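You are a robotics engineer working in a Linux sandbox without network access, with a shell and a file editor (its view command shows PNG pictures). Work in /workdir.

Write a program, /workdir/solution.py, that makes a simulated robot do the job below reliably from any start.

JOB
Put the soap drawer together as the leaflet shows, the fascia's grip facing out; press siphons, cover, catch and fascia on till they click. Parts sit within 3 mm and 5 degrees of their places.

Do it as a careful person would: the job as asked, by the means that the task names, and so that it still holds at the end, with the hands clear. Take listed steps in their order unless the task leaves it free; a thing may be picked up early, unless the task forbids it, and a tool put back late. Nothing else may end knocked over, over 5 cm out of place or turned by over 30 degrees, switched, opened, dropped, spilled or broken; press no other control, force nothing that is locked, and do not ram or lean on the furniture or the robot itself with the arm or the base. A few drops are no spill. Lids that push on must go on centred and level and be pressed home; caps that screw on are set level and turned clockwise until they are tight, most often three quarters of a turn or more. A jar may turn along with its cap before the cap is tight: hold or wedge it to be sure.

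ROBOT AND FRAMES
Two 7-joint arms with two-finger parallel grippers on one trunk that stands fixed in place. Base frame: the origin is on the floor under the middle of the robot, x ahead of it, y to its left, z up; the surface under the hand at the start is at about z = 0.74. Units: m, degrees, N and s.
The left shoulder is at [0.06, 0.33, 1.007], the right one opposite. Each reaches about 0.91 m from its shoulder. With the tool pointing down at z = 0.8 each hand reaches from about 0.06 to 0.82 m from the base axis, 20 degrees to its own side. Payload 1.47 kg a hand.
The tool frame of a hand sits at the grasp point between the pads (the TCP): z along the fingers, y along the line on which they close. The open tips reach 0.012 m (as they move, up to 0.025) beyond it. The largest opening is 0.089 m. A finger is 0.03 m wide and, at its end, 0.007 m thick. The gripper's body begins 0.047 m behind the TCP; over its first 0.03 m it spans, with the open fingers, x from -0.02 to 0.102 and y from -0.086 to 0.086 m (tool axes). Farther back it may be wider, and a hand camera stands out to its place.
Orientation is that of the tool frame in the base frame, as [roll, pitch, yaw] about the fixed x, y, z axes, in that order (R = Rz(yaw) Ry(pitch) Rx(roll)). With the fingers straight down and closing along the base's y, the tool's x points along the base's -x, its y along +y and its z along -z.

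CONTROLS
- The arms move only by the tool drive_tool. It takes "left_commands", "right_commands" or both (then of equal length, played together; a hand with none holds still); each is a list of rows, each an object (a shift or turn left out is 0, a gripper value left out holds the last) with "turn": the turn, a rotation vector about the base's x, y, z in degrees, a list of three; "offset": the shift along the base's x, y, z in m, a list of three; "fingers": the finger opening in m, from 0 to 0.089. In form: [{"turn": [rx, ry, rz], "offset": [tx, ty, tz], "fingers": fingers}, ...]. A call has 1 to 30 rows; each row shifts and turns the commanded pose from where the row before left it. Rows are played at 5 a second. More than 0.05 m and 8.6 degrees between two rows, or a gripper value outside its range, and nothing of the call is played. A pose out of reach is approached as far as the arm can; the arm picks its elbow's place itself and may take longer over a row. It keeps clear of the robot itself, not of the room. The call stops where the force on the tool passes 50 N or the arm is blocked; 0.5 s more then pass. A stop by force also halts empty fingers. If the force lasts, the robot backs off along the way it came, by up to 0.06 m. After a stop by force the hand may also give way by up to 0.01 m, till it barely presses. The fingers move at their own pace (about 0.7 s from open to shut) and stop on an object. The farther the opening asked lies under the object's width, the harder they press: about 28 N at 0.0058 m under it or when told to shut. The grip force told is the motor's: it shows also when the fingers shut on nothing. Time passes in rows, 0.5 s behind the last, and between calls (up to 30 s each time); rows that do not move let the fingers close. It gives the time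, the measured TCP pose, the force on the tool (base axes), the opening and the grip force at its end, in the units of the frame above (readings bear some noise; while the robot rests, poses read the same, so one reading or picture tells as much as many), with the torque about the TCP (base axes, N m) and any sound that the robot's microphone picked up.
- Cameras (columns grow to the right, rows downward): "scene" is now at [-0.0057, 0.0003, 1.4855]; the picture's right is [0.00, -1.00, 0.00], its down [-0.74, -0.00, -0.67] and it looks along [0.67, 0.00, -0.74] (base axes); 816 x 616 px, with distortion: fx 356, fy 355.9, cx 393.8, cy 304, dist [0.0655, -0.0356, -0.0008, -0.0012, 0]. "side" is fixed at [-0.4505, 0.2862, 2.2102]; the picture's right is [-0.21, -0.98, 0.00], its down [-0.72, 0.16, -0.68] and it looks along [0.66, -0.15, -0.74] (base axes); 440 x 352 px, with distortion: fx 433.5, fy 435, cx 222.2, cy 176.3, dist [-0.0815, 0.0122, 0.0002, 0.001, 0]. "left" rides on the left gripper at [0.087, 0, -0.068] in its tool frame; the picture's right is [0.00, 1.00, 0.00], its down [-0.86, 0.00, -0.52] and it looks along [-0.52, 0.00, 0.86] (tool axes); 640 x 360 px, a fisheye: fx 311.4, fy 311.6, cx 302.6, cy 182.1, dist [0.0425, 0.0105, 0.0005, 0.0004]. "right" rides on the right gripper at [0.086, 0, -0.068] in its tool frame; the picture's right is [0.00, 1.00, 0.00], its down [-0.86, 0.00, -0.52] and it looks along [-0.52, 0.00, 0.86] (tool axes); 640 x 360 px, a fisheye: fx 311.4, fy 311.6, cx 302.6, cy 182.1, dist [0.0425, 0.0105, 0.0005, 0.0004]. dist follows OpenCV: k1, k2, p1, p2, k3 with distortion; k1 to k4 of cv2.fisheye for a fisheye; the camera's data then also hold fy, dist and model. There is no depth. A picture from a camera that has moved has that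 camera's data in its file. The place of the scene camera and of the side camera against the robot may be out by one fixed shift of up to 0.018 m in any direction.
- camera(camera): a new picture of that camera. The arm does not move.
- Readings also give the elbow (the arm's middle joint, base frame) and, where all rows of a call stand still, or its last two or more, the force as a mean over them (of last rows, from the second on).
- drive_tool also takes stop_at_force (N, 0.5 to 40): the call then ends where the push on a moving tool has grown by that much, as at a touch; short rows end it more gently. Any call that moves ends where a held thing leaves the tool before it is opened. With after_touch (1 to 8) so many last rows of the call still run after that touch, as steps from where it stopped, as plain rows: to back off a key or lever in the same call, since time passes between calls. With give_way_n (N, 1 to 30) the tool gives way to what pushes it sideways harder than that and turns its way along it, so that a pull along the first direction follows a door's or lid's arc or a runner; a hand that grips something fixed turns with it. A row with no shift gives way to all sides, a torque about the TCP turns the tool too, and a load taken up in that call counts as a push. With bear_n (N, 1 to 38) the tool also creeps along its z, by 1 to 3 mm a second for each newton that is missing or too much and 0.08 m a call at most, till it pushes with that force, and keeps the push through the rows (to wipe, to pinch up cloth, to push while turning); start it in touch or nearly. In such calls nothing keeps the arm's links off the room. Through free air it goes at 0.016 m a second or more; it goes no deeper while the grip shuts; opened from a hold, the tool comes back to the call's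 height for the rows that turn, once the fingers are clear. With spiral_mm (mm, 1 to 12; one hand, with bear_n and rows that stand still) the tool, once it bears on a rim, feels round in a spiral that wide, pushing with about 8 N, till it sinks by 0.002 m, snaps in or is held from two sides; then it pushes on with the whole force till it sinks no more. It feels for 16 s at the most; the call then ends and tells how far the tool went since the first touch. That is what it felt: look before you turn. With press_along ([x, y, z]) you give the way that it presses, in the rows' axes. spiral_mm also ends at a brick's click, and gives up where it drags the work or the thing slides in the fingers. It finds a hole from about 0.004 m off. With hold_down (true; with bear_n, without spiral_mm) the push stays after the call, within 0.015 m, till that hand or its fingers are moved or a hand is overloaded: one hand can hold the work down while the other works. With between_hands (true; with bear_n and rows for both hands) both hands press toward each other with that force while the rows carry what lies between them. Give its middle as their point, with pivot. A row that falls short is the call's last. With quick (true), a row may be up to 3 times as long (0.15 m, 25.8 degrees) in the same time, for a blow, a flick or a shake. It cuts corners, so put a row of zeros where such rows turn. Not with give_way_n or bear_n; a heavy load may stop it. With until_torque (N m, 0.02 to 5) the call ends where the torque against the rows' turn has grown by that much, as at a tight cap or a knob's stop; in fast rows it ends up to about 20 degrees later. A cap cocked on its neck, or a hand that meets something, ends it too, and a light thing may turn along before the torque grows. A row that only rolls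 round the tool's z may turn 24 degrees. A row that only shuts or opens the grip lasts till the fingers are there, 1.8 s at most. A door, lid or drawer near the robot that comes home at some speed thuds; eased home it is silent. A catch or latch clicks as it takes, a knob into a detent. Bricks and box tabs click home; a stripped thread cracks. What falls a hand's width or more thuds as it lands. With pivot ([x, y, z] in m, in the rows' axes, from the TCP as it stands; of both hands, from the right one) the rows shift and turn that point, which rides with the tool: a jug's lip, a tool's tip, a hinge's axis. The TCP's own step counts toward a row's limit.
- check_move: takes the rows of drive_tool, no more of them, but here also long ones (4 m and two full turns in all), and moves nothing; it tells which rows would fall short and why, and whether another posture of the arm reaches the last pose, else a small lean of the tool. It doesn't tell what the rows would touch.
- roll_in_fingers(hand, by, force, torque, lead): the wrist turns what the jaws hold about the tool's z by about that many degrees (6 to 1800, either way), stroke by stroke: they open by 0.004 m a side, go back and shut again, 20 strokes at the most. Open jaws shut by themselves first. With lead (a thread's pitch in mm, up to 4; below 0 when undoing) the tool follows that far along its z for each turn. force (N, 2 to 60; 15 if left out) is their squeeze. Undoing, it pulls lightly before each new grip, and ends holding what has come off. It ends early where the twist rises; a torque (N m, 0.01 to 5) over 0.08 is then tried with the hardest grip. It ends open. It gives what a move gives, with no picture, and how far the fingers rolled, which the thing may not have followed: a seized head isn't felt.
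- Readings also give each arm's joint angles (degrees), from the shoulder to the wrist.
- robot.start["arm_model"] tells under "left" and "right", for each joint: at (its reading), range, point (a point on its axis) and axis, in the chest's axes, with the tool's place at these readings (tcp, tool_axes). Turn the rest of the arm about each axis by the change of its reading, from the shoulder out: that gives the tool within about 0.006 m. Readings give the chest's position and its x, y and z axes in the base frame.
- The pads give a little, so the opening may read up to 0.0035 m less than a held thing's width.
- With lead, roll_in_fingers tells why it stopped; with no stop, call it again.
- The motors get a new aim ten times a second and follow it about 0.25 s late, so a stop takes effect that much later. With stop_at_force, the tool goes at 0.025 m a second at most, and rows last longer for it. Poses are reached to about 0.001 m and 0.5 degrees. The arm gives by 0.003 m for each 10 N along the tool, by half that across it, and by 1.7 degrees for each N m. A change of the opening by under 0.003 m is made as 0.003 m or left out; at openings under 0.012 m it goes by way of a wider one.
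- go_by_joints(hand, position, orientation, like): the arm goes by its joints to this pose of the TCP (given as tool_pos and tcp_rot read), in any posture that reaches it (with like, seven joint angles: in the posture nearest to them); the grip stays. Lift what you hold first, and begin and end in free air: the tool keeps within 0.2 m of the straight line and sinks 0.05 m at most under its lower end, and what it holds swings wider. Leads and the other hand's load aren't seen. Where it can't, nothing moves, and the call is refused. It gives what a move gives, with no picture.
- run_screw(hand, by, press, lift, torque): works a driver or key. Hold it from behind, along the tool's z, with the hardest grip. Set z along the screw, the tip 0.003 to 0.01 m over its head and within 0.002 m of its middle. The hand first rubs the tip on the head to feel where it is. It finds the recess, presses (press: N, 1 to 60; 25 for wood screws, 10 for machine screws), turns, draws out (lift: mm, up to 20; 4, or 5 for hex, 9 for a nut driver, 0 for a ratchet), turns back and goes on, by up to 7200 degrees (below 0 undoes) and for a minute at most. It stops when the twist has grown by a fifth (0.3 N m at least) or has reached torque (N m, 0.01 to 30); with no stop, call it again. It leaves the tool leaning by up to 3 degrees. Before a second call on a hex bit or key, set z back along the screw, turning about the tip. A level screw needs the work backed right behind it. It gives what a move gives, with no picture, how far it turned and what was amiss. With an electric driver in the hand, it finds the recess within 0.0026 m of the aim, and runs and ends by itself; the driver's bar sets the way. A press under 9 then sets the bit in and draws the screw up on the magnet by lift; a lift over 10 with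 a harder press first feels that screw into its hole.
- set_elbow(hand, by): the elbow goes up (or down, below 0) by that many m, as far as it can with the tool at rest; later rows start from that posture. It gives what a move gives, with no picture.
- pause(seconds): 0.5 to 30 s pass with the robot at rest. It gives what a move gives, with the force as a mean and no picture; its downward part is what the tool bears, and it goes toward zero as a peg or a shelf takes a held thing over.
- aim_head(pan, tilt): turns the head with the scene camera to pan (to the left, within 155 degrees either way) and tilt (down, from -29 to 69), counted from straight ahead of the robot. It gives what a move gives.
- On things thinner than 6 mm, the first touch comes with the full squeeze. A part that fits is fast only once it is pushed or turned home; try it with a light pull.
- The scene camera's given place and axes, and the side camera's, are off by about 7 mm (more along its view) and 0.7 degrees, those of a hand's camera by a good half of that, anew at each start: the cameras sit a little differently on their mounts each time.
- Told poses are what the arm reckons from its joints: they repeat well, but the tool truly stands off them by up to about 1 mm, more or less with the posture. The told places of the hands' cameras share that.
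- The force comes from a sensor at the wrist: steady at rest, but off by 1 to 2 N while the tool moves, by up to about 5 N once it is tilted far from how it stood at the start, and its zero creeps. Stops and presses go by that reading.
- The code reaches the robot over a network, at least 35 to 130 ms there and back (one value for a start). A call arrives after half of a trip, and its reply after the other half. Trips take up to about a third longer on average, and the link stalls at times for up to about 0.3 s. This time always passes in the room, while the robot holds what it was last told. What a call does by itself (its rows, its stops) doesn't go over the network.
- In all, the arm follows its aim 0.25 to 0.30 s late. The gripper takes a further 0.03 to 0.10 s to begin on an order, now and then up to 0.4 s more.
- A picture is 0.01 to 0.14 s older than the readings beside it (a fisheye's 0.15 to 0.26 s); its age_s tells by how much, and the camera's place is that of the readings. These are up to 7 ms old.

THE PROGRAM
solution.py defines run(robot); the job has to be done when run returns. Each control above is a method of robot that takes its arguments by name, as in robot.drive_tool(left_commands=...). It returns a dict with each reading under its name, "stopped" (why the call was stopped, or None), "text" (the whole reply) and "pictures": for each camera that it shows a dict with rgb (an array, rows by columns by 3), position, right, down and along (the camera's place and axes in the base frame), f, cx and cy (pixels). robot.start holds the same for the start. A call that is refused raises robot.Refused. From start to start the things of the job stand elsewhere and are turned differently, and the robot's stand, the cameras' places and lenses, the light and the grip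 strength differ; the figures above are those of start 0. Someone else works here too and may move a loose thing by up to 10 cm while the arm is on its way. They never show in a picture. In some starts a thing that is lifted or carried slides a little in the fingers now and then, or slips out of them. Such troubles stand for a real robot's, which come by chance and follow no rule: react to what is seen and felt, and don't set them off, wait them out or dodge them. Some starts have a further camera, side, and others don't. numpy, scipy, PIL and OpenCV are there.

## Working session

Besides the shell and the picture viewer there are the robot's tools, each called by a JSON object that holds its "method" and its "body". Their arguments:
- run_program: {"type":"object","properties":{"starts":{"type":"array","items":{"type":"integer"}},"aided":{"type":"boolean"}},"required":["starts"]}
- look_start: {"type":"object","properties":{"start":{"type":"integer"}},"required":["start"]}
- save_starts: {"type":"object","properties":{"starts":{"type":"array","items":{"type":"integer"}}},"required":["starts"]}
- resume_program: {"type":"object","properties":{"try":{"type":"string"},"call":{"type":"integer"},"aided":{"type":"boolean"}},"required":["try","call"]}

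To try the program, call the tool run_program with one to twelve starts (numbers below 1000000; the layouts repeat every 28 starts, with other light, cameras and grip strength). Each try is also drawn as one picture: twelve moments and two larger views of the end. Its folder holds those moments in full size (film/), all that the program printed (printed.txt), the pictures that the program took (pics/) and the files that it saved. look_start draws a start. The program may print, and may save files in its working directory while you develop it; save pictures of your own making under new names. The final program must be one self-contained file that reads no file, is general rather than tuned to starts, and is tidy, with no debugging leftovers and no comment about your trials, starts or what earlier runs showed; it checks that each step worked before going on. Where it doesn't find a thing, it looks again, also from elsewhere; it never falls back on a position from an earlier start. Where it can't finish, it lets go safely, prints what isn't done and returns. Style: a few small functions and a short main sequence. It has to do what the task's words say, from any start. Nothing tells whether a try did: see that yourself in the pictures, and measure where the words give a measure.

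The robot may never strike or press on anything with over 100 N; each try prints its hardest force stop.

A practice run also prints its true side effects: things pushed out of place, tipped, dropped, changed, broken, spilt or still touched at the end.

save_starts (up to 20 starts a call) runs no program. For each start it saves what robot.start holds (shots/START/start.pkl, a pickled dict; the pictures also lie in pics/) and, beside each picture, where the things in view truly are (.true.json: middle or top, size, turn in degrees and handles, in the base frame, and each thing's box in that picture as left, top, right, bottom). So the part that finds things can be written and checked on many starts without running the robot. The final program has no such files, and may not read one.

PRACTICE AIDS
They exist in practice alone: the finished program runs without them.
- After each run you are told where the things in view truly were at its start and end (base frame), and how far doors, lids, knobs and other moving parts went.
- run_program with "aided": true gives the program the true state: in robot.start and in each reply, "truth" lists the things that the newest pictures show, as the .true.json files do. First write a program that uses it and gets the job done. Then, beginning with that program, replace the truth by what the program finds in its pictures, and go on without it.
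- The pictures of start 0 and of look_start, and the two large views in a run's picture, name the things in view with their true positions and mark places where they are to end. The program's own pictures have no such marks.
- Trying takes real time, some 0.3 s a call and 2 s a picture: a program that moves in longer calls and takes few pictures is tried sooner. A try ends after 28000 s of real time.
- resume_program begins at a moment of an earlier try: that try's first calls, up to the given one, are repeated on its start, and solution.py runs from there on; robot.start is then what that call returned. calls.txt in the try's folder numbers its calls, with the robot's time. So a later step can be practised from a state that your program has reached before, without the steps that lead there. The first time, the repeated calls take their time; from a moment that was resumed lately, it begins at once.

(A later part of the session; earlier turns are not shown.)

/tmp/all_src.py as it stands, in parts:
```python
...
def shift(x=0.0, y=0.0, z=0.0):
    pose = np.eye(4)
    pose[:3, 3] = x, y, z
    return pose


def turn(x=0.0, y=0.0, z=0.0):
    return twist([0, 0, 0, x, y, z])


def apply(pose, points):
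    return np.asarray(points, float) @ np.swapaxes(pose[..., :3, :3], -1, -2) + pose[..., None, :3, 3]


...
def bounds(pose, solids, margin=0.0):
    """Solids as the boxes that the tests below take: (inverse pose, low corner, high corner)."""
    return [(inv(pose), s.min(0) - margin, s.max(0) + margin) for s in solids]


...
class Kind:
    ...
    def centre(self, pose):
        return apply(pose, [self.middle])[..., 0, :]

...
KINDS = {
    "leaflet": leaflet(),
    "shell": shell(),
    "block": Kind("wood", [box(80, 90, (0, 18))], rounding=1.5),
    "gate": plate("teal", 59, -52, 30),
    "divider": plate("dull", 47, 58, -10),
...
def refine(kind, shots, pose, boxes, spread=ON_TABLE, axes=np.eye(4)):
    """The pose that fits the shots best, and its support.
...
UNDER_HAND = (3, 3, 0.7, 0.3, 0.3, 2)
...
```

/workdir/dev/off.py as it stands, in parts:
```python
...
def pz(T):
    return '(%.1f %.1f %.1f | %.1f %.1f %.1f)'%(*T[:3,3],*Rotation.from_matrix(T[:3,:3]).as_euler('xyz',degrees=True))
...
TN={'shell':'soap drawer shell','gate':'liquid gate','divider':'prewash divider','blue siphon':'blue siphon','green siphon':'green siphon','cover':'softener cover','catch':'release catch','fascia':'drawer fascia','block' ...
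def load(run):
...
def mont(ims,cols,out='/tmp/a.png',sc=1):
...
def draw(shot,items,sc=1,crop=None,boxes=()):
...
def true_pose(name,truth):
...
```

```bash
cd /workdir/runs; ls; cat 011_start3/log.txt | cut -c1-210 | grep -v "  see" | head -120
```

```text
003_start2
004_start0
005_start9
006_start9
007_start9
008_start2
008_start8
008_start9
009_start0
009_start1
009_start10
009_start12
009_start3
009_start8
010_start11
010_start17
010_start3
011_start17
011_start28
011_start3
011_start33
011_start37
011_start44
011_start49
011_start52
[ 56|c39|p7] mount right True 4 (-2.6 -2.5 6.0 | -0.4 -0.1 0.0) table 740.04 (504.7 73.7 0.0 | -0.0 0.0 66.1) sup 0.89
[ 62|c41|p7]   swing right [ 36.9 -14.8 -67.6 120.  -14.8  66.6 -24.3]
[ 90|c59|p11] mount left True 4 (4.1 -4.7 3.1 | -0.2 0.2 -0.0) table 740.04 (505.7 72.5 0.0 | -0.0 0.0 65.3) sup 0.86
[113|c65|p12] MOVE green siphon r c2.5 lean 28>62 w24 g0.7 at(410,-120)
[143|c78|p14]   hold green siphon w24.1 s 0.65 0.69 max 0.69 d [0.1 0.3 0.2] [0.1 0.4 0.5] est(410 -119 53 t1) true(410 -120 51 y-30 t1)
[147|c81|p14]   touch 3N True z 33.0 left 4.9 
[163|c90|p15] INSERT green siphon l c0.2 lean 0>0 w24 g0.0 at(470,96)
[178|c102|p17]   hold green siphon w23.4 s 0.47 0.76 max 0.79 d [ 1.8 -0.4 -1.7] [ 0.2  1.7 -0. ] est(470 93 80 t2) true(470 95 79 y-36 t0)
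[178|c102|p17]   refit s0.91 [-0.5 -0.5  0.3] [ 0.2 -0.  -0. ]
[185|c106|p17]   touch 5N True z 55.3 from goal [ 0.7 -0.6  2.1] 
[187|c107|p17]   touch 14N False z 54.9 from goal [ 0.8 -0.5  1.7] 
[189|c108|p17]     left drive_tool stopped: None ['heard: snap']
[189|c108|p17]   touch 24N False z 52.8 from goal [ 2.5 -1.5 -0.4] SNAP
[194|c112|p18] DONE green siphon  true(472 95 27 y-37 t0) true(519 67 26 y66 t0)
[199|c116|p19] MOVE blue siphon l c2.4 lean 28>62 w20 g0.7 at(560,420)
[228|c129|p21]   hold blue siphon w19.9 s 0.74 0.75 max 0.75 d [-0.2 -0.2 -0.1] [ 0.2 -0.2  0.6] est(560 420 53 t1) true(560 421 52 y91 t0)
[232|c132|p21]   touch 3N True z 31.5 left 3.5 SNAP
[239|c138|p22] INSERT blue siphon l c0.2 lean 0>0 w20 g0.0 at(555,56)
[255|c150|p24]   hold blue siphon w19.6 s 0.40 0.67 max 0.73 d [-2.4 -0.2 -0.5] [-0.1  8.2  0.1] est(556 57 79 t8) true(555 55 82 y108 t1)
[255|c150|p24]   refit s0.89 [ 2.7 -0.5 -0.1] [ 0.   0.  -0.1]
[257|c154|p25]   hold blue siphon w19.6 s 0.64 0.62 max 0.64 d [-0.1 -0.2 -0.1] [-0.1 -0.1  0.1] est(558 55 78 t0) true(557 53 80 y108 t8)
[257|c154|p25]   refit s0.85 [ 0.  -0.   0.1] [-0.   0.1 -0. ]
[262|c157|p25]   touch 7N True z 74.4 from goal [ 0.2 -0.2 20.8] 
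[265|c162|p26]   hold blue siphon w19.6 s 0.64 0.62 max 0.64 d [-0.3  0.2 -0.2] [-0.1 -0.   0.1] est(558 55 79 t0) true(556 53 81 y109 t9)
[265|c162|p26]   refit s0.84 [-1.  -0.4  0.1] [ 0.  -0.  -0.1]
[270|c165|p26]   touch 7N True z 73.9 from goal [ 1.   1.8 20.4] 
[274|c170|p27]   hold blue siphon w19.6 s 0.59 0.60 max 0.62 d [ 0.1 -0.3  0.1] [-0.  -0.   0.1] est(557 55 79 t0) true(555 53 81 y108 t8)
[274|c170|p27]   refit s0.87 [ 0.4  0.6 -0.1] [0.  0.  0.2]
[278|c173|p27]   touch 7N True z 80.6 from goal [-0.1 -1.1 27.1] 
[281|c178|p28]   hold blue siphon w19.6 s 0.66 0.66 max 0.66 d [-0.3 -0.1 -0.1] [ 0.  -0.1  0.1] est(557 54 78 t0) true(556 53 80 y109 t8)
[281|c178|p28]   refit s0.85 [ 0.5 -0.6  0.1] [-0. -0. -0.]
[286|c181|p28]   touch 7N True z 74.5 from goal [-0.9  0.6 21.1] 
[289|c186|p29]   hold blue siphon w19.6 s 0.65 0.63 max 0.65 d [-0.1  0.3 -0.1] [0.  0.  0.1] est(557 55 78 t0) true(556 53 80 y110 t9)
[289|c186|p29]   refit s0.84 [-2.4  0.5 -0.2] [ 0.  0. -0.]
[293|c189|p29]   touch 7N True z 81.1 from goal [ 1.4 -1.6 28.1] 
[297|c194|p30]   hold blue siphon w19.6 s 0.63 0.62 max 0.63 d [ 0.1 -0.   0.1] [-0.2 -0.   0. ] est(555 54 78 t0) true(554 52 81 y110 t10)
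[297|c194|p30]   refit s0.85 [ 0.5 -0.8  0.1] [ 0. -0. -0.]
[301|c197|p30]   touch 7N True z 84.1 from goal [ 2.2  3.6 30.9] 
[304|c202|p31]   hold blue siphon w19.6 s 0.65 0.66 max 0.66 d [ 0.1 -0.   0.1] [-0.2 -0.   0. ] est(556 54 78 t0) true(555 52 80 y110 t10)
[304|c202|p31]   refit s0.86 [ 0.4 -0.1 -0.1] [-0. -0.  0.]
[308|c205|p31]   touch 7N True z 81.6 from goal [-1.1 -3.5 28.4] 
[309|c206|p31] !! Failed: the blue siphon does not go into its seat
[315|c210|p32]   hold blue siphon w19.6 s 0.74 0.79 max 0.79 d [-0.3  0.1 -0. ] [-0.2 -0.2  0.1] est(561 419 54 t0) true(560 416 56 y129 t10)
[332|c223|p34] INSERT blue siphon l c0.2 lean 0>0 w20 g0.0 at(557,54)
[348|c235|p36]   hold blue siphon w19.6 s 0.67 0.79 max 0.79 d [ 0.2 -0.2  0.1] [-0.3  0.1  0.1] est(556 54 79 t0) true(557 54 79 y88 t0)
[348|c235|p36]   refit s0.89 [-0.3  0.   0.2] [-0.1 -0.1 -0.1]
[355|c239|p36]   touch 5N True z 56.2 from goal [-0.2  0.2  1.2] 
[357|c240|p36]   touch 14N False z 56.0 from goal [ 0.6 -0.2  1. ] 
[359|c241|p36]   touch 24N False z 54.3 from goal [ 2.7 -1.5 -0.7] 
[363|c242|p36]     left drive_tool stopped: None ['heard: snap']
[363|c242|p36]   touch 34N False z 44.2 from goal [  4.3  -2.6 -10.8] SNAP
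[367|c246|p37] DONE blue siphon  true(560 53 27 y81 t0) true(521 64 26 y65 t0)
[371|c250|p38] INSERT divider l c0.5 lean 0>0 w28 g0.0 at(540,119)
[387|c262|p40]   hold divider w28.0 s 0.78 0.79 max 0.79 d [-0.1  0.9  0. ] [-0.2  0.2 -0.1] est(540 118 96 t0) true(540 119 95 y-114 t1)
[387|c262|p40]   refit s0.89 [ 3.5 -2.2 -0.1] [ 0.1  0.  -0.3]
[390|c266|p41]   hold divider w28.0 s 0.74 0.74 max 0.74 d [ 0.2 -0.3  0.2] [ 0.1 -0.1  0. ] est(544 116 96 t0) true(544 117 95 y-114 t0)
[390|c266|p41]   refit s0.88 [-0.2  0.1 -0. ] [-0.1 -0.   0.1]
[398|c270|p41]   touch 5N True z 80.8 from goal [-0.1 -0.  -0.9] 
[401|c274|p42]   refit s0.58 [0.1 0.3 0.1] [ 0.1 -0.1  0. ]
[403|c276|p43] DONE divider  true(543 118 38 y-114 t0) true(521 65 26 y66 t0)
[405|c280|p44] INSERT gate l c0.3 lean 0>0 w28 g0.0 at(461,34)
[420|c292|p46]   hold gate w28.0 s 0.82 0.83 max 0.83 d [0.1 0.4 0.2] [-0.2 -0.   1.3] est(461 33 95 t0) true(460 34 94 y-117 t0)
[420|c292|p46]   refit s0.87 [ 0.4 -0.7  0.4] [-0.2  0.1  0.1]
[432|c300|p47]   refit s0.66 [ 0.1  0.2 -1.1] [-0.3  0.1 -0.1]
[433|c302|p48] DONE gate  true(461 35 38 y-115 t0) true(520 65 26 y65 t0)
[443|c308|p49] INSERT cover r c0.5 lean 0>0 w12 g0.0 at(562,51)
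[460|c320|p51]   hold cover w11.9 s 0.78 0.78 max 0.78 d [0.4 0.4 0.3] [ 0.  -0.5 -0.3] est(561 51 72 t1) true(561 51 72 y65 t0)
[460|c320|p51]   refit s0.83 [-1.8  2.3 -0.4] [ 0.1 -0.2  0.9]
[465|c324|p51]   touch 5N True z 85.3 from goal [0.5 0.2 2.7] 
[467|c325|p51]   touch 14N False z 85.0 from goal [0.6 0.5 2.4] 
[470|c326|p51]     right drive_tool stopped: None ['heard: snap']
[470|c326|p51]   touch 24N False z 83.7 from goal [2.6 2.4 1.1] SNAP
[474|c330|p52] DONE cover  true(562 56 57 y66 t0) true(522 67 26 y66 t0)
[478|c334|p53] MOVE catch r c2.5 lean 28>62 w24 g0.7 at(560,-330)
[508|c347|p55]   hold catch w24.1 s 0.41 0.65 max 0.81 d [ 3.4 -0.  -0.3] [0.  9.8 0. ] est(560 -328 50 t10) true(560 -329 46 y-180 t0)
[512|c350|p55]   touch 3N True z 33.8 left 7.3 SNAP
[519|c356|p56] INSERT catch r c0.5 lean 0>0 w24 g0.0 at(424,114)
[538|c368|p58]   hold catch w24.1 s 0.72 0.74 max 0.74 d [-0.3  0.2 -0.1] [-0.3 -0.   0.6] est(425 114 73 t0) true(426 114 73 y-114 t0)
[538|c368|p58]   refit s0.77 [2.2 3.7 0.3] [ 0.  -0.   0.3]
[540|c372|p59]   hold catch w24.1 s 0.65 0.68 max 0.68 d [0.2 0.3 0.1] [-0.1  0.  -0. ] est(426 118 73 t0) true(428 117 72 y-113 t0)
[540|c372|p59]   refit s0.70 [-0.3  0.1 -0. ] [-0.  -0.1 -0. ]
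[546|c376|p59]   touch 5N True z 81.0 from goal [-0.   0.2  2.9] 
[548|c377|p59]   touch 14N False z 80.8 from goal [0.3 0.6 2.7] 
[550|c378|p59]   touch 24N False z 80.3 from goal [1.5 2.4 2.2] 
[554|c379|p59]     right drive_tool stopped: None ['heard: snap']
[554|c379|p59]   touch 34N False z 76.9 from goal [ 3.4  4.7 -1.2] SNAP
[558|c383|p60] DONE catch  true(428 118 51 y-112 t0) true(524 70 26 y66 t0)
[570|c389|p61] HAND l c2.3 lean 15>56 w72 g1.6 at(540,80) / r c1.4 lean 0>0 w22 g0.0 at(380,-120)
[595|c401|p63]   hold fascia w72.4 s 0.63 0.63 max 0.63 d [-0.1 -1.  -0. ] [ 0.1  0.  -0.2] est(523 69 219 t35) true(522 69 218 y-59 t35)
[602|c405|p64]   refit s0.77 [-0.6  1.7  0.1] [-0.2  0.4  0.8]
[621|c416|p65]   hold fascia w24.8 s 0.82 0.85 max 0.85 d [-1.1  0.6  0.2] [ 0.2 -0.1 -0.1] est(379 -121 71 t0) true(380 -120 71 y180 t0)
[626|c419|p65]   touch 3N True z 80.3 left 2.0 SNAP
[631|c425|p66] INSERT fascia l c0.5 lean 0>0 w22 g0.0 at(622,24)
[655|c439|p68]   hold fascia w24.8 s 0.69 0.76 max 0.76 d [-0.5  0.4 -0.2] [ 0.9 -0.   0.3] est(621 25 97 t1) true(623 25 98 y66 t1)
[655|c439|p68]   refit s0.88 [ 2.9  1.1 -0.1] [ 0.1  0.1 -0.4]
[657|c443|p69]   hold fascia w24.8 s 0.71 0.75 max 0.75 d [-0.2  0.  -0.2] [ 0.1 -0.   0. ] est(624 25 96 t0) true(625 25 97 y66 t0)
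[657|c443|p69]   refit s0.87 [0.2 0.1 0. ] [0.1 0.1 0.1]
[664|c447|p69]   touch 5N True z 86.3 from goal [-0.5 -0.2  3.4] 
[666|c448|p69]     left drive_tool stopped: None ['heard: snap']
[666|c448|p69]   touch 14N False z 85.1 from goal [-0.3 -0.4  2.2] SNAP
[671|c452|p70] DONE fascia  true(626 24 42 y66 t0) true(524 70 26 y66 t0)
[675|c454|p70] END real 1938 cpu 66
```

```bash
cd /workdir/runs; cat 011_start37/log.txt | cut -c1-210 | grep -v "  see" | sed -n 1,130p
```

```text
[ 45|c36|p7] mount right True 4 (0.8 5.5 -8.4 | -0.1 -0.1 -0.0) table 739.93 (576.2 86.4 0.0 | -0.0 0.0 -89.6) sup 0.80
[ 72|c54|p11] mount left True 4 (3.2 2.2 6.5 | -0.3 0.1 0.0) table 740.01 (577.1 84.7 0.0 | -0.0 0.0 -89.2) sup 0.87
[ 97|c60|p12] MOVE green siphon r c2.4 lean 28>62 w24 g0.7 at(380,-90)
[119|c72|p14]   hold green siphon w24.1 s 0.45 0.62 max 0.70 d [-4.9 -0.5  6.9] [ 0.1 -2.7  0.5] est(376 -88 45 t3) true(378 -89 49 y-30 t1)
[138|c83|p15] INSERT green siphon l c0.3 lean 0>0 w24 g0.0 at(619,79)
[153|c95|p17]   hold green siphon w23.8 s 0.54 0.81 max 0.84 d [ 2.  -0.1 -1.8] [ 0.1  0.4 -0.1] est(619 78 80 t1) true(619 80 79 y-70 t0)
[153|c95|p17]   refit s0.89 [-0.5 -0.6  0.2] [ 0. -0. -0.]
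[161|c99|p17]   touch 5N True z 55.2 from goal [0.4 0.7 2.3] 
[163|c100|p17]   touch 14N False z 55.0 from goal [0.9 0.4 2.1] 
[165|c101|p17]     left drive_tool stopped: None ['heard: snap']
[165|c101|p17]   touch 24N False z 53.4 from goal [ 3.1 -0.8  0.5] SNAP
[169|c105|p18] DONE green siphon  true(622 81 27 y-71 t0) true(568 86 26 y-89 t0)
[173|c109|p19] MOVE blue siphon l c1.3 lean 0>0 w20 g0.0 at(544,309)
[189|c121|p21]   hold blue siphon w20.2 s 0.58 0.61 max 0.72 d [-1.9  0.7  2.5] [-0.  -8.2 -0.4] est(559 301 43 t98) true(559 301 46 y59 t90)
[194|c124|p21]   touch 3N True z 29.2 left 1.1 SNAP
[198|c130|p22] MOVE blue siphon l c2.3 lean 28>62 w20 g0.7 at(560,300)
[221|c142|p24]   hold blue siphon w19.4 s 0.44 0.75 max 0.75 d [-3.8 -0.6  3. ] [-0.  -1.5 -0. ] est(561 299 48 t1) true(560 301 49 y82 t1)
[226|c145|p24]   touch 3N True z 33.5 left 1.4 SNAP
[233|c151|p25] INSERT blue siphon l c0.2 lean 0>0 w20 g0.0 at(525,77)
[247|c163|p27]   hold blue siphon w19.4 s 0.57 0.62 max 0.68 d [-1.5  0.1  1.7] [-0.3  4.6  0.1] est(524 79 78 t4) true(525 78 80 y102 t0)
[247|c163|p27]   refit s0.72 [ 2.9  1.1 -0. ] [0.  0.  0.2]
[249|c167|p28]   hold blue siphon w19.4 s 0.58 0.63 max 0.63 d [0.2 0.2 0.1] [-0.2  0.1  0.1] est(527 79 78 t0) true(528 78 80 y103 t5)
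[249|c167|p28]   refit s0.73 [-0.2 -0.  -0.3] [-0. -0.  0.]
[254|c170|p28]   touch 7N True z 83.3 from goal [-0.2 -0.6 27.3] 
[257|c175|p29]   hold blue siphon w19.4 s 0.54 0.54 max 0.64 d [-2.7 -0.2  2.2] [-0.   3.   0.1] est(528 81 75 t3) true(528 78 80 y103 t7)
[257|c175|p29]   refit s0.72 [ 0.6 -0.2 -0.1] [-0.1  0.1  0.1]
[259|c179|p30]   hold blue siphon w19.4 s 0.61 0.62 max 0.62 d [0.1 0.1 0. ] [-0.2  0.   0.1] est(528 78 78 t0) true(528 75 82 y104 t9)
[259|c179|p30]   refit s0.73 [-0.2 -0.1  0.3] [-0.  -0.1 -0. ]
[264|c182|p30]   touch 7N True z 77.0 from goal [ 0.4  2.2 19.1] 
[267|c187|p31]   hold blue siphon w19.4 s 0.64 0.66 max 0.66 d [-0.  -0.2 -0.1] [-0.2  0.1  0.1] est(528 78 79 t0) true(528 75 82 y104 t9)
[267|c187|p31]   refit s0.75 [ 0.2  0.4 -0. ] [ 0.  -0.  -0.2]
[271|c190|p31]   touch 7N True z 84.9 from goal [-0.5 -2.2 27.1] 
[274|c195|p32]   hold blue siphon w19.4 s 0.68 0.67 max 0.68 d [-0.2  0.1 -0.1] [-0.3  0.   0.1] est(528 79 78 t0) true(528 75 82 y104 t11)
[274|c195|p32]   refit s0.70 [-0.  -0.2 -0. ] [-0.  0.  0.]
[278|c198|p32]   touch 7N True z 84.0 from goal [-1.1 -0.1 26.4] 
[282|c203|p33]   hold blue siphon w19.4 s 0.55 0.58 max 0.61 d [-2.4 -0.   1.8] [-0.2  1.9  0.1] est(528 81 76 t2) true(528 75 82 y105 t12)
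[282|c203|p33]   refit s0.73 [0.3 0.1 0.1] [ 0. -0. -0.]
[284|c207|p34]   hold blue siphon w19.4 s 0.69 0.69 max 0.69 d [0.1 0.  0. ] [-0.1  0.   0.1] est(529 78 78 t0) true(529 72 84 y105 t13)
[284|c207|p34]   refit s0.72 [-0.  -0.  -0.2] [ 0. -0.  0.]
[288|c210|p34]   touch 7N True z 84.1 from goal [ 1.8 -0.4 25.5] 
[291|c215|p35]   hold blue siphon w19.4 s 0.67 0.65 max 0.67 d [-0.2 -0.3 -0.1] [-0.1 -0.   0. ] est(528 78 78 t0) true(528 72 84 y105 t14)
[291|c215|p35]   refit s0.71 [ 0.3 -0.1 -0.1] [-0. -0. -0.]
[296|c218|p35]   touch 7N True z 78.3 from goal [ 0.8  3.7 19.9] 
[299|c223|p36]   hold blue siphon w19.4 s 0.69 0.69 max 0.69 d [0.1 0.  0. ] [-0.  0.  0.] est(528 78 79 t0) true(528 71 84 y105 t14)
[299|c223|p36]   refit s0.71 [0.1 0.1 0.2] [-0.1  0.  -0.1]
[303|c226|p36]   touch 7N True z 83.5 from goal [ 0.8 -4.8 24.8] 
[305|c227|p36] !! Failed: the blue siphon does not go into its seat
[309|c231|p37]   hold blue siphon w19.4 s 0.61 0.63 max 0.63 d [-0.2 -0.4 -0.1] [ 0.3 -0.1 -0.1] est(560 299 53 t0) true(557 293 58 y86 t14)
[323|c244|p39] INSERT blue siphon l c0.2 lean 0>0 w20 g0.0 at(529,78)
[338|c256|p41]   hold blue siphon w19.4 s 0.59 0.72 max 0.73 d [ 3.7 -0.4 -2.6] [ 0.1 -2.  -0.1] est(529 75 81 t2) true(529 79 78 y41 t0)
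[338|c256|p41]   refit s0.72 [-0.   0.2  0. ] [0.1 0.1 0. ]
[341|c260|p42]   hold blue siphon w19.4 s 0.44 0.68 max 0.71 d [-3.   0.   2.7] [-0.   3.8 -0.1] est(529 81 75 t4) true(529 83 75 y41 t2)
[341|c260|p42]   refit s0.74 [-0.2  0.3 -0. ] [-0.1  0.1 -0. ]
[343|c264|p43]   hold blue siphon w19.4 s 0.74 0.72 max 0.74 d [ 0.1  0.1 -0. ] [ 0.   0.1 -0.1] est(529 78 79 t1) true(529 80 79 y41 t1)
[343|c264|p43]   refit s0.66 [ 0.  -0.1  0.3] [ 0.1 -0.1  0. ]
[350|c268|p43]   touch 5N True z 56.4 from goal [-0.2 -0.4  1.4] 
[352|c269|p43]   touch 14N False z 56.1 from goal [ 0.3 -0.4  1.1] 
[355|c270|p43]     left drive_tool stopped: None ['heard: snap']
[355|c270|p43]   touch 24N False z 54.1 from goal [ 1.8 -1.5 -0.9] SNAP
[359|c274|p44] DONE blue siphon  true(530 78 27 y42 t0) true(570 85 26 y-89 t0)
[370|c282|p46] INSERT divider l c0.5 lean 0>0 w28 g0.0 at(571,27)
[390|c294|p48]   hold divider w28.1 s 0.57 0.62 max 0.65 d [-2.   0.9  1.3] [-0.2 -0.2 -0.7] est(570 27 94 t0) true(569 28 93 y-88 t0)
[390|c294|p48]   refit s0.88 [ 1.4 -2.1 -0.3] [-0.3  0.   0.2]
[392|c298|p49]   hold divider w28.1 s 0.60 0.60 max 0.60 d [0.3 0.1 0.2] [ 0.2 -0.1  0. ] est(573 25 95 t0) true(573 26 94 y-88 t1)
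[392|c298|p49]   refit s0.88 [ 0.1  0.  -0.3] [-0.  0.  0.]
[400|c302|p49]   touch 5N True z 81.9 from goal [ 0.3 -0.3 -0.8] 
[404|c306|p50]   refit s0.69 [ 0.  -0.2  0. ] [ 0.5 -0.   0.3]
[405|c308|p51] DONE divider  true(573 26 38 y-88 t0) true(570 85 26 y-89 t0)
[410|c312|p52] INSERT gate l c0.3 lean 0>0 w28 g0.0 at(611,136)
[426|c324|p54]   hold gate w28.1 s 0.76 0.80 max 0.80 d [0.4 1.  0.2] [-0.4  0.2  1.3] est(611 135 94 t1) true(610 137 93 y-91 t0)
[426|c324|p54]   refit s0.85 [ 0.7 -0.1  0.6] [0.2 0.  0.2]
[434|c328|p54]   touch 5N True z 81.0 from goal [ 0.1  0.8 -0.7] 
[437|c332|p55]   refit s0.67 [-0.3 -0.  -1. ] [-0.3 -0.2 -0.2]
[438|c334|p56] DONE gate  true(611 138 38 y-89 t0) true(570 86 26 y-89 t0)
[442|c338|p57] INSERT cover l c0.5 lean 0>0 w12 g0.0 at(529,76)
[457|c350|p59]   hold cover w11.9 s 0.80 0.81 max 0.81 d [-0.4  0.7 -0. ] [-0.2 -0.2 -0.4] est(529 75 74 t1) true(530 77 73 y91 t0)
[457|c350|p59]   refit s0.87 [ 1.6  1.6 -0.5] [-0.   0.   0.1]
[461|c354|p59]   touch 5N True z 90.4 from goal [ 0.5 -0.3  8.4] 
[464|c359|p60]   hold cover w11.9 s 0.82 0.82 max 0.82 d [0.3 0.4 0. ] [-0.1  0.  -0.1] est(531 77 73 t0) true(532 79 73 y91 t0)
[464|c359|p60]   refit s0.85 [ 1.  -0.2  0.1] [-0.1 -0.  -0. ]
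[468|c363|p60]   touch 5N True z 90.1 from goal [-0.9 -0.3  8. ] 
[471|c368|p61]   hold cover w11.9 s 0.81 0.82 max 0.82 d [-0.3 -0.4 -0.1] [-0.1  0.2  0.1] est(532 78 73 t0) true(533 80 73 y91 t1)
[471|c368|p61]   refit s0.86 [ 0.3 -0.   0. ] [0. 0. 0.]
[476|c372|p61]   touch 5N True z 90.3 from goal [ 2.  -0.8  8.2] 
[478|c377|p62]   hold cover w11.9 s 0.80 0.80 max 0.80 d [ 0.1  0.2 -0. ] [ 0.1  0.1 -0.1] est(533 77 74 t0) true(534 79 74 y91 t1)
[478|c377|p62]   refit s0.86 [ 0.3 -0.   0.1] [-0.  0. -0.]
[483|c381|p62]   touch 5N True z 90.4 from goal [ 0.7 -2.2  8.3] 
[485|c386|p63]   hold cover w11.9 s 0.80 0.80 max 0.80 d [ 0.   0.4 -0.1] [0.1 0.2 0.1] est(532 77 74 t0) true(533 79 74 y91 t0)
[485|c386|p63]   refit s0.86 [ 0.3 -0.9 -0. ] [0.  0.  0.3]
[490|c390|p63]   touch 5N True z 90.0 from goal [0.4 0.5 8. ] 
[493|c395|p64]   hold cover w11.9 s 0.79 0.79 max 0.79 d [ 0.  -0.4 -0. ] [ 0.  0. -0.] est(533 77 73 t0) true(534 78 73 y91 t1)
[493|c395|p64]   refit s0.85 [ 0.5  0.4 -0.3] [-0.  -0.  -0.1]
[497|c399|p64]   touch 5N True z 90.0 from goal [-2.9 -0.5  8.3] 
[500|c404|p65]   hold cover w11.9 s 0.80 0.81 max 0.81 d [ 0.  -0.2  0.1] [-0.  -0.1 -0. ] est(534 76 73 t0) true(535 78 73 y91 t1)
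[500|c404|p65]   refit s0.84 [-0.5  0.1 -0. ] [-0. -0.  0.]
[504|c408|p65]   touch 5N True z 89.9 from goal [ 3.9 -0.1  8.1] 
[505|c409|p65] !! Failed: the cover does not go into its seat
[509|c413|p66]   hold cover w11.9 s 0.75 0.76 max 0.76 d [ 0.3 -0.7 -0. ] [ 0.4  0.2 -0.1] est(537 -114 48 t0) true(538 -114 48 y24 t1)
[514|c416|p66]   touch 3N True z 40.0 left 3.2 
[523|c426|p68] INSERT cover l c0.4 lean 0>0 w12 g0.0 at(529,76)
[538|c438|p70]   hold cover w11.9 s 0.81 0.82 max 0.82 d [-0.2  0.8  0.1] [ 0.1 -0.3 -0.4] est(528 76 73 t0) true(529 77 72 y91 t0)
[538|c438|p70]   refit s0.86 [0.6 0.2 0.2] [ 0.  0. -0.]
[543|c442|p70]   touch 5N True z 84.6 from goal [-0.3 -0.3  2.4] 
[545|c443|p70]   touch 14N False z 84.3 from goal [ 0.6 -0.9  2.1] 
[548|c444|p70]     left drive_tool stopped: None ['heard: snap']
[548|c444|p70]   touch 24N False z 83.2 from goal [ 2.3 -1.3  1. ] SNAP
[552|c448|p71] DONE cover  true(532 76 57 y91 t0) true(574 83 26 y-89 t0)
[561|c454|p72] MOVE catch l c2.7 lean 35>55 w24 g0.9 at(380,-120)
[591|c468|p74]   hold catch w24.1 s 0.45 0.59 max 0.74 d [-2.9 -0.7  7. ] [-0.2  7.9 -0.8] est(376 -123 41 t8) true(379 -120 46 y-60 t0)
[610|c480|p75] INSERT catch l c0.5 lean 0>0 w24 g0.0 at(678,80)
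[638|c495|p77]   hold catch w24.1 s 0.59 0.65 max 0.71 d [-0.6  0.8  1.3] [ 0.1 11.5 -0.1] est(677 80 71 t11) true(679 81 73 y91 t0)
[638|c495|p77]   refit s0.74 [ 3.1 -2.6  0.1] [0.  0.  0.1]
[638|c496|p77]     cannot follow left (687.7 79.0 78.4 | 179.5 -11.6 -1.5) [ 30.5  47.6 -13.5  69.1  11.1  64.6  17.8]
[641|c500|p78]   hold catch w24.1 s 0.69 0.71 max 0.71 d [-0.2  0.2  0. ] [-0.1 -0.1  0.1] est(679 79 72 t0) true(681 80 74 y92 t11)
[641|c500|p78]   refit s0.78 [-0.   0.   0.2] [ 0.1 -0.1 -0. ]
[646|c504|p78]   touch 5N True z 84.9 from goal [-1.5  0.6  6.2] 
[648|c506|p78]     cannot follow left (687.8 79.0 78.6 | 179.6 -11.5 -1.6) [20.1 71.5  0.2 23.6  4.  94.9 21.7]
[648|c507|p78]     cannot follow left (687.8 79.0 78.6 | 179.6 -11.5 -1.6) [20.1 71.5  0.2 23.6  4.  94.9 21.7]
[648|c508|p78]     cannot follow left (687.8 79.0 78.6 | 179.6 -11.5 -1.6) [20.1 71.5  0.2 23.6  4.  94.9 21.7]
[648|c509|p78]     cannot follow left (687.8 79.0 78.6 | 179.6 -11.5 -1.6) [20.1 71.5  0.2 23.6  4.  94.9 21.7]
[648|c510|p78]     cannot follow left (687.8 79.0 78.6 | 179.6 -11.5 -1.6) [20.1 71.5  0.2 23.6  4.  94.9 21.7]
[648|c511|p78]     cannot follow left (687.8 79.0 78.6 | 179.6 -11.5 -1.6) [20.1 71.5  0.2 23.6  4.  94.9 21.7]
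[656|c514|p78]     cannot follow left (687.8 79.0 78.6 | 179.6 -11.5 -1.6) [-15.6  -5.1 -19.2 120.1  -2.3  65.4 -33.8]
[656|c515|p78]     cannot follow left (687.8 79.0 78.6 | 179.6 -11.5 -1.6) [-15.6  -5.1 -19.2 120.1  -2.3  65.4 -33.8]
[656|c516|p78]     cannot follow left (687.8 79.0 78.6 | 179.6 -11.5 -1.6) [-15.6  -5.1 -19.2 120.1  -2.3  65.4 -33.8]
[656|c517|p78]     cannot follow left (687.8 79.0 78.6 | 179.6 -11.5 -1.6) [-15.6  -5.1 -19.2 120.1  -2.3  65.4 -33.8]
[656|c518|p78]     cannot follow left (687.8 79.0 78.6 | 179.6 -11.5 -1.6) [-15.6  -5.1 -19.2 120.1  -2.3  65.4 -33.8]
[656|c518|p78] !! Failed: the left hand finds no clear way
[663|c520|p78]     left drive_tool stopped: None ['heard: thud']
[666|c523|p79]   hold catch w24.1 s 0.09 0.82 max 0.83 d [ 5.6 -1.6 -1.5] [ 0.   0.7 -0.3] est(380 -122 49 t1) true(381 -120 50 y-61 t14)
```

```bash
cd /workdir/dev; cat > /tmp/t1.py <<'E'
exec(open('/workdir/dev/off.py').read())
import glob
def rel(tr,name):
    o={t['name']:t for t in tr or []}
    if TN[name] not in o or TN['shell'] not in o: return None
    s=o[TN['shell']]; S=shift(*np.array(s['centre'][:2])*1000)@turn(z=s['yaw'])@shift(0,12,0)
    c=np.array(o[TN[name]]['centre'])*1000-(0,0,740)
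    return apply(inv(S),[c])[0],(o[TN[name]]['yaw']-s['yaw']+180)%360-180,o[TN[name]]['tilt']
L=pickle.load(open('/workdir/runs/011_start37/log.pkl','rb'))
print(L[59]['truth'][0])
for i in list(range(57,72)):
    v=L[i]
    print(i,v['tag'],v['held'] and v['held'][0],rel(v['truth'],'cover'), rel(v['truth'],'blue siphon'))
for run in sorted(glob.glob('/workdir/runs/01*')):
    L=pickle.load(open(run+'/log.pkl','rb'))
    v=[v for v in L if v['truth']][-1]
    print(run[-11:],[(n,rel(v['truth'],n)[0].round(1).tolist(),round(rel(v['truth'],n)[1],1)) for n in v['seated'] if rel(v['truth'],n)])
E
python3 - < /tmp/t1.py
```

```text
{'name': 'soap drawer shell', 'centre': [0.57, 0.086, 0.766], 'size': [0.178, 0.244, 0.052], 'yaw': -89.0, 'tilt': 0, 'foot_top_z': [0.74, 0.792]}
57 locate None (array([198.39, -48.47,  13.  ]), 113.0, 0) (array([  6.3 , -52.12,  27.  ]), 132.0, 0)
58 pick None (array([198.39, -48.47,  13.  ]), 113.0, 0) (array([  6.3 , -52.12,  27.  ]), 132.0, 0)
59 line_up cover (array([  8.3 , -52.15,  73.  ]), -180.0, 0) (array([  6.3 , -52.12,  27.  ]), 132.0, 0)
60 line_up cover (array([  6.34, -50.12,  73.  ]), -180.0, 0) (array([  6.3 , -52.12,  27.  ]), 132.0, 0)
61 line_up cover (array([  5.35, -49.1 ,  73.  ]), -180.0, 1) (array([  6.3 , -52.12,  27.  ]), 132.0, 0)
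62 line_up cover (array([  6.37, -48.12,  74.  ]), -180.0, 1) (array([  6.3 , -52.12,  27.  ]), 132.0, 0)
63 line_up cover (array([  5.35, -49.1 ,  74.  ]), -180.0, 0) (array([  6.3 , -52.12,  27.  ]), 132.0, 0)
64 line_up cover (array([  6.37, -48.12,  73.  ]), -180.0, 1) (array([  6.3 , -52.12,  27.  ]), 132.0, 0)
65 line_up cover (array([  6.39, -47.12,  73.  ]), -180.0, 1) (array([  6.3 , -52.12,  27.  ]), 132.0, 0)
66 put_down cover (array([198.41, -47.47,  48.  ]), 113.0, 1) (array([  6.3 , -52.12,  27.  ]), 132.0, 0)
67 locate None (array([198.39, -48.47,  13.  ]), 113.0, 0) (array([  6.3 , -52.12,  27.  ]), 132.0, 0)
68 locate None (array([198.39, -48.47,  13.  ]), 113.0, 0) (array([  6.3 , -52.12,  27.  ]), 132.0, 0)
69 pick None (array([198.39, -48.47,  13.  ]), 113.0, 0) (array([  6.3 , -52.12,  27.  ]), 132.0, 0)
70 line_up cover (array([  7.28, -53.13,  72.  ]), -180.0, 0) (array([  6.3 , -52.12,  27.  ]), 132.0, 0)
71 <lambda> None (array([  6.27, -54.12,  57.  ]), -180.0, 0) (array([  6.3 , -52.12,  27.  ]), 132.0, 0)
010_start11 [('green siphon', [5.9, 41.8, 28.0], 13.0), ('blue siphon', [5.6, -51.2, 28.0], 29.0), ('divider', [58.1, -10.0, 38.0], 0.0), ('gate', [-51.6, 29.8, 38.0], -180.0), ('cover', [5.6, -53.2, 57.0], 0.0), ('catch', [5.7, 94.9, 52.0], 0.0)]
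010_start17 [('green siphon', [5.9, 42.1, 27.0], -104.0), ('blue siphon', [5.9, -51.4, 28.0], 139.0), ('divider', [57.7, 36.2, 7.0], -179.0), ('gate', [-51.9, 30.6, 38.0], -180.0), ('cover', [6.7, -53.2, 57.0], -180.0), ('catch', [5.5, 95.3, 52.0], -180.0)]
/010_start3 [('green siphon', [5.9, 41.5, 28.0], -77.0), ('blue siphon', [6.9, -52.9, 28.0], -52.0), ('divider', [57.8, -10.4, 38.0], -180.0), ('gate', [-51.2, 29.2, 38.0], -180.0)]
011_start17 [('green siphon', [6.8, 41.9, 27.0], 140.0)]
011_start28 [('green siphon', [5.9, 42.8, 27.0], 179.0), ('blue siphon', [6.6, -51.3, 27.0], -126.0), ('divider', [59.1, -10.1, 38.0], -180.0), ('gate', [-51.5, 30.8, 38.0], -180.0), ('cover', [6.6, -53.3, 57.0], 0.0)]
/011_start3 [('green siphon', [5.5, 41.9, 27.0], -102.0), ('blue siphon', [5.8, -52.1, 27.0], 15.0), ('divider', [57.4, -10.5, 38.0], -180.0), ('gate', [-51.8, 30.6, 38.0], -180.0), ('cover', [5.3, -53.4, 57.0], 0.0), ('catch', [5.7, 95.6, 51.0], -178.0), ('fascia', [-0.5, -123.9, 42.0], 0.0)]
011_start33 [('green siphon', [6.3, 42.0, 27.0], 158.0), ('blue siphon', [-3.9, -77.8, 16.0], -26.0), ('divider', [57.9, -10.0, 38.0], -180.0)]
011_start37 [('green siphon', [6.4, 41.9, 27.0], 19.0), ('blue siphon', [6.5, -52.8, 27.0], 132.0), ('divider', [58.7, -9.7, 38.0], 0.0), ('gate', [-52.4, 29.2, 38.0], 1.0), ('cover', [6.8, -53.8, 57.0], -180.0)]
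011_start44 [('green siphon', [6.4, 42.0, 27.0], -14.0), ('blue siphon', [6.3, -52.6, 27.0], -99.0), ('divider', [58.0, 0.1, 37.0], 0.0), ('gate', [-51.8, 30.8, 38.0], -180.0), ('cover', [6.4, -53.6, 57.0], 0.0), ('catch', [6.9, 94.3, 51.0], 179.0)]
011_start49 []
011_start52 [('green siphon', [6.3, 42.0, 27.0], -166.0), ('blue siphon', [6.3, -51.4, 27.0], -8.0), ('divider', [57.9, -10.0, 38.0], -180.0), ('gate', [-52.9, 30.0, 38.0], -180.0), ('cover', [5.8, -53.4, 57.0], 0.0), ('catch', [6.3, 95.3, 51.0], 0.0)]
```

```bash
cd /workdir/dev; cat > /tmp/t1.py <<'E'
exec(open('/workdir/dev/off.py').read())
S=load('011_start37')
ims=[]
for i in (59,64):
    s=S[i]; v=s.log
    held=v['held']; P=s.tool@held[1]
    seated={n:v['poses']['shell']@t for n,t in v['seated'].items()}
    boxes=bounds(P,KINDS[held[0]].solids,2)+[b for n,p in seated.items() for b in bounds(p,KINDS[n].bulk,2)]
    T=true_pose('shell',v['truth'])
    print(pz(T),pz(v['poses']['shell']))
    for st in (T,v['poses']['shell']):
        r=refine(KINDS['shell'],[s],st,boxes,UNDER_HAND); print(pz(r[0]),r[1])
    ims.append(draw(s,[(KINDS['shell'],T)],2,boxes=boxes))
mont(ims,1)
E
python3 - < /tmp/t1.py
```

```text
(582.0 86.2 0.0 | 0.0 0.0 -89.0) (582.6 83.2 0.5 | -0.1 -0.0 -88.8)
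(582.0 84.7 -0.0 | -0.1 -0.1 -88.7) 0.9136320044249422
(584.2 84.8 -0.0 | -0.1 -0.1 -88.7) 0.865795948082864
(582.0 85.2 0.0 | 0.0 0.0 -89.0) (586.1 83.7 0.2 | -0.1 -0.1 -88.4)
(582.0 83.9 -0.1 | -0.1 -0.1 -88.5) 0.9016885238292772
(586.7 84.0 -0.1 | -0.1 -0.1 -88.5) 0.8454317880884712
```

View /tmp/a.png

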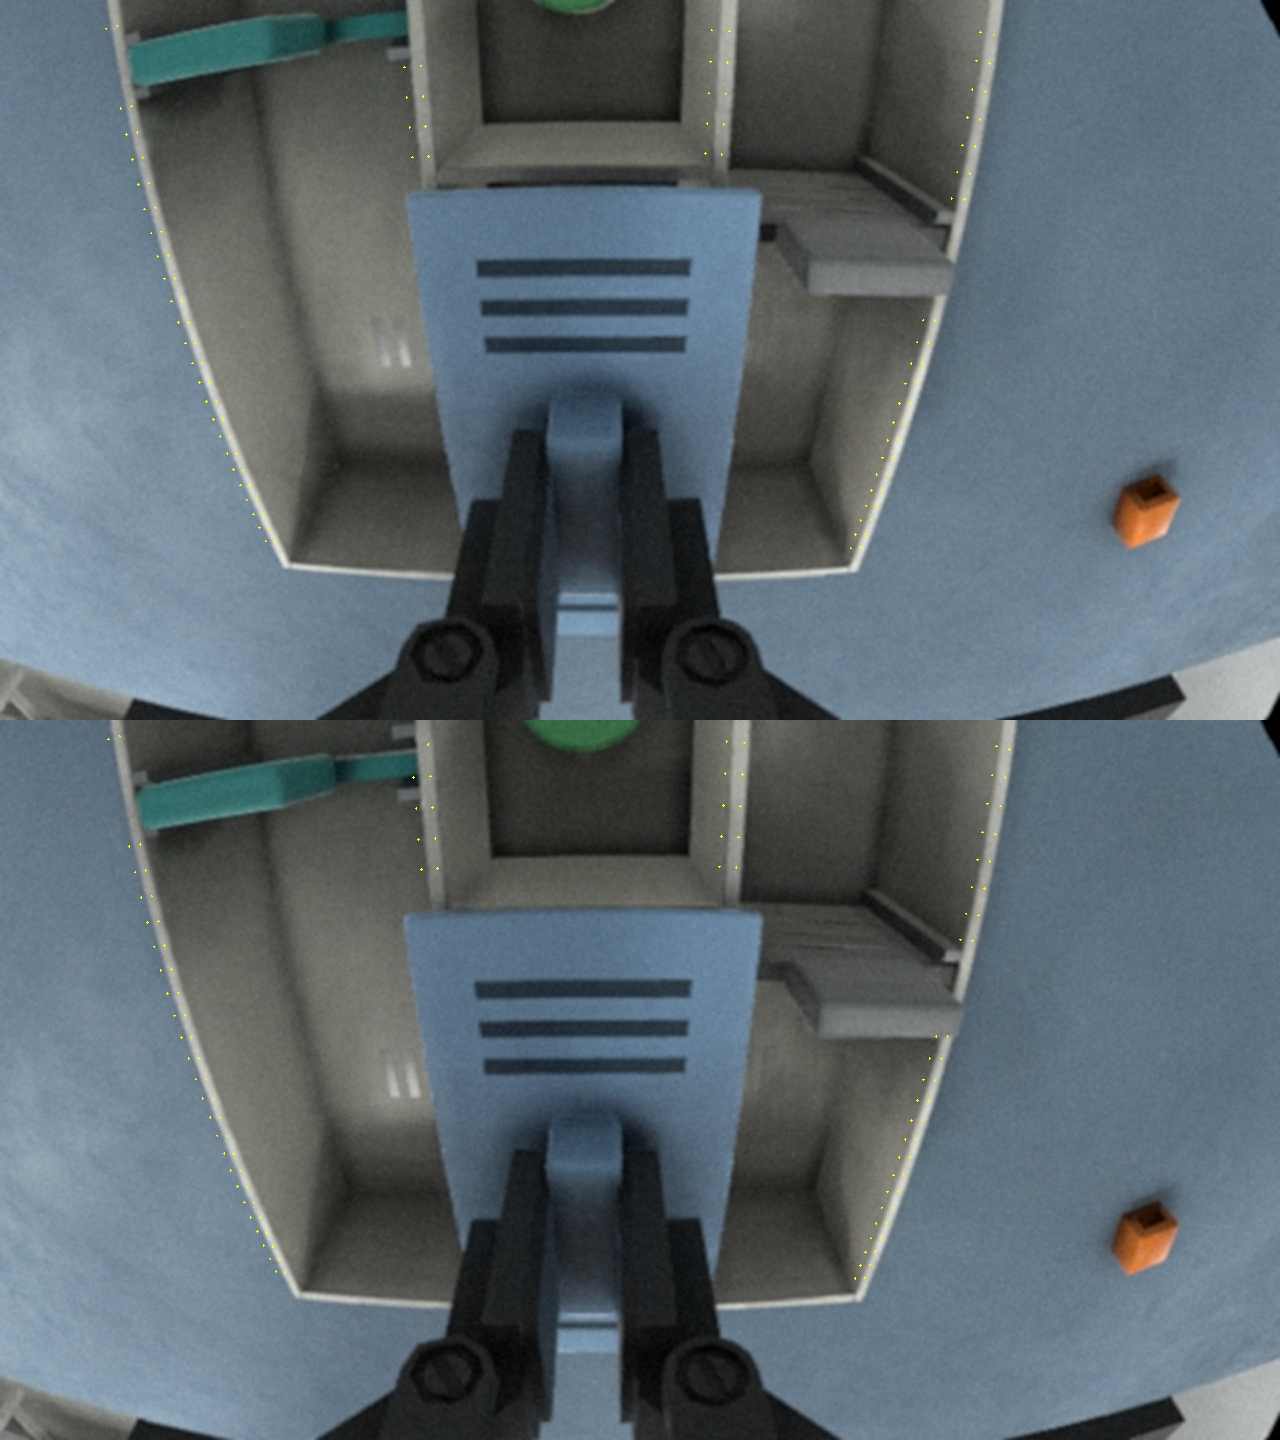

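```bash
cd /workdir/dev; cat b_hold.py; cat > /tmp/t1.py <<'E'
exec(open('/workdir/dev/off.py').read())
import glob
for run in sorted(glob.glob('/workdir/runs/01*')):
    S=load(run); prev=None
    for i,s in enumerate(S):
        v=s.log
        if v['held'] and not prev and v['truth']:
            n,h=v['held']; o=[t for t in v['truth'] if t['name']==TN[n]]
            if o:
                o=o[0]; k=KINDS[n]
                P=s.tool@h; c=np.array(o['centre'])*1000-(0,0,740)
                d=c-k.centre(P)
                tl=np.degrees(np.arccos(P[2,2]))
                R=s.tool[:3,:3]
                if norm(d)>2.2 or abs(tl-o['tilt'])>2.5:
                    print(run[-11:],i,'%-12s %-9s'%(n,v['tag']),'tool d',(R.T@d).round(1),'world dz %.1f'%d[2],'g',(R.T@(0,0,-1)).round(2),'tilt plan %.0f true %.0f'%(tl,o['tilt']),'w %.1f'%s.opening)
        prev=v['held']
E
python3 - < /tmp/t1.py
```

```text
from off import *
np.set_printoptions(precision=1,suppress=True,linewidth=170)
out={}
for run in ('010_start17','010_start3','010_start11'):
    S=load(run); seen={}
    for i,s in enumerate(S):
        if s.log['held']:
            name=s.log['held'][0]; k=KINDS[name]
            if s.tag=='pick': seen[name]=s.log['held'][1]
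            if name not in seen or s.tag not in('pick','put_down','line_up'): continue
            hold=seen[name]
            if 'siphon' in name or name=='catch':
                pass
            boxes=bounds(s.log['poses']['block'],KINDS['block'].solids) if name in PLATES and s.tag=='pick' else []
            p1,s1=refine(k,[s],s.tool@hold,boxes,(0.5,0.3,0.3,0.3,0.7,0.5),s.tool)
            p2,s2=refine(k,[s],s.tool@hold,boxes,(3,0.3,3,0.3,4,0.5),s.tool)
            h2=inv(s.tool)@p2
            out.setdefault(name,[]).append((run[9:],i,s.tag[:4],s1,s2,(k.centre(h2)-k.centre(hold))[[0,2]],difference(hold,h2)[1][1],(h2[0,3]-hold[0,3])))
for n,v in out.items():
    print(n,' '.join('%.2f/%.2f'%(x[3],x[4]) for x in v))
    for t,f in (('dx',lambda x:x[5][0]),('dz',lambda x:x[5][1]),('rot',lambda x:x[6]),('foot',lambda x:x[7])):
        print('   ',t,np.array([f(x) for x in v]))
/010_start3 18 green siphon pick      tool d [-2.   0.5 -1.2] world dz 1.2 g [-0.  0.  1.] tilt plan 0 true 0 w 23.4
/010_start3 25 blue siphon  pick      tool d [ 1.8  0.7 -1.3] world dz 0.2 g [0.47 0.   0.88] tilt plan 90 true 90 w 19.9
/010_start3 31 blue siphon  pick      tool d [-2.  -0.2 -1.1] world dz 1.1 g [0. 0. 1.] tilt plan 0 true 0 w 19.9
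011_start28 53 catch        put_down  tool d [-4.1  0.4  1.4] world dz -4.3 g [-0.88 -0.    0.47] tilt plan 0 true 4 w 23.9
/011_start3 24 blue siphon  line_up   tool d [-0.1  0.2 -3.1] world dz 3.1 g [0.01 0.   1.  ] tilt plan 0 true 1 w 19.6
011_start33 42 divider      line_up   tool d [-0.6  1.1  0.4] world dz -0.4 g [-0.  0.  1.] tilt plan 0 true 3 w 28.1
011_start37 14 green siphon put_down  tool d [-2.6 -0.4  3.4] world dz -3.9 g [-0.88 -0.    0.47] tilt plan 0 true 1 w 24.1
011_start37 24 blue siphon  put_down  tool d [-3.4  0.4  0.9] world dz -3.4 g [-0.88  0.    0.47] tilt plan 0 true 1 w 19.4
011_start37 48 divider      line_up   tool d [-2.5 -0.5  2. ] world dz -2.0 g [-0.  0.  1.] tilt plan 0 true 0 w 28.1
011_start44 17 green siphon put_down  tool d [-2.  -0.6  1.2] world dz -2.3 g [-0.88 -0.    0.47] tilt plan 0 true 1 w 23.6
011_start44 44 green siphon line_up   tool d [ 0.7 -0.  -2.2] world dz 2.2 g [ 0. -0.  1.] tilt plan 0 true 0 w 23.2
011_start52 16 green siphon put_down  tool d [-2.3 -0.1  0.9] world dz -2.4 g [-0.88  0.    0.47] tilt plan 0 true 1 w 24.0
011_start52 26 blue siphon  put_down  tool d [ 8.4 -0.2 14.1] world dz 0.8 g [-0.88  0.    0.47] tilt plan 0 true 43 w 19.6
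011_start52 46 divider      line_up   tool d [-1.   0.1  3.2] world dz -3.2 g [ 0.01 -0.    1.  ] tilt plan 0 true 0 w 28.1
011_start52 52 gate         line_up   tool d [-1.1  0.2  2.1] world dz -2.1 g [0. 0. 1.] tilt plan 0 true 0 w 28.1<stdin>:13: RuntimeWarning: invalid value encountered in arccos
```

```bash
cd /workdir/runs; for d in 009* 010* 011*; do grep -n -B3 -A6 "left the tool" $d/log.txt | grep -v "  see.*zzz" | cut -c1-170 | sed "s/^/${d#0} /" ; done | head -150
```

```text
10_start3 105-[386|c241|p50] INSERT cover r c0.5 lean 0>0 w12 g0.0 at(558,53)
10_start3 106-[390|c245|p51]   see cover s0.71 e0.0 up1 (620.0 -171.6) y112 sure true(622 -172 13 y-69 t0)
10_start3 107-[397|c250|p52]   hold cover w11.9 s0.77 d [-0.3 -0.9 -1. ] [ 0.1 -1.3 -0.6] true(621 -171 13 y-68 t0)
10_start3 108:[402|c253|p52]     right drive_tool stopped: stopped in row 14 (right hand): the held thing left the tool; the commanded pose is now the measured one 
10_start3 109:[402|c253|p52] !! Failed: the right hand did not arrive: stopped in row 14 (right hand): the held thing left the tool; the commanded pose is now the measured one
10_start3 110:[402|c253|p52] FAILED the right hand did not arrive: stopped in row 14 (right hand): the held thing left the tool; the commanded pose is now the measured one
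10_start3 111-[402|c253|p52] CRASH Traceback (most recent call last):
10_start3 112-  File "solution.py", line 1410, in run
10_start3 113-    advance(bench, name)
10_start3 114-    ~~~~~~~^^^^^^^^^^^^^
10_start3 115-  File "solution.py", line 1375, in advance
10_start3 116-    return insert(bench, move)
10_start3 --
10_start3 124-           ~~~~~~~~^^^^^^^^^^^^^^^^^^^^^^^^^^^^^^^^^^^^^^^^^^^^^^^^^^^^
10_start3 125-  File "solution.py", line 649, in move
10_start3 126-    raise Failed(f"the {self.side} hand did not arrive: {stopped or 'it fell short'}")
10_start3 127:<run_path>.Failed: the right hand did not arrive: stopped in row 14 (right hand): the held thing left the tool; the commanded pose is now the measured one
10_start3 128-
10_start3 129-During handling of the above exception, another exception occurred:
10_start3 130-
10_start3 131-Traceback (most recent call last):
10_start3 132-  File "solution.py", line 1483, in run
10_start3 133-    try: _run(robot)grep: 009_start0/log.txt: No such file or directory
grep: 009_start1/log.txt: No such file or directory
grep: 009_start10/log.txt: No such file or directory
grep: 009_start12/log.txt: No such file or directory
grep: 009_start3/log.txt: No such file or directory
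grep: 009_start8/log.txt: No such file or directory
```

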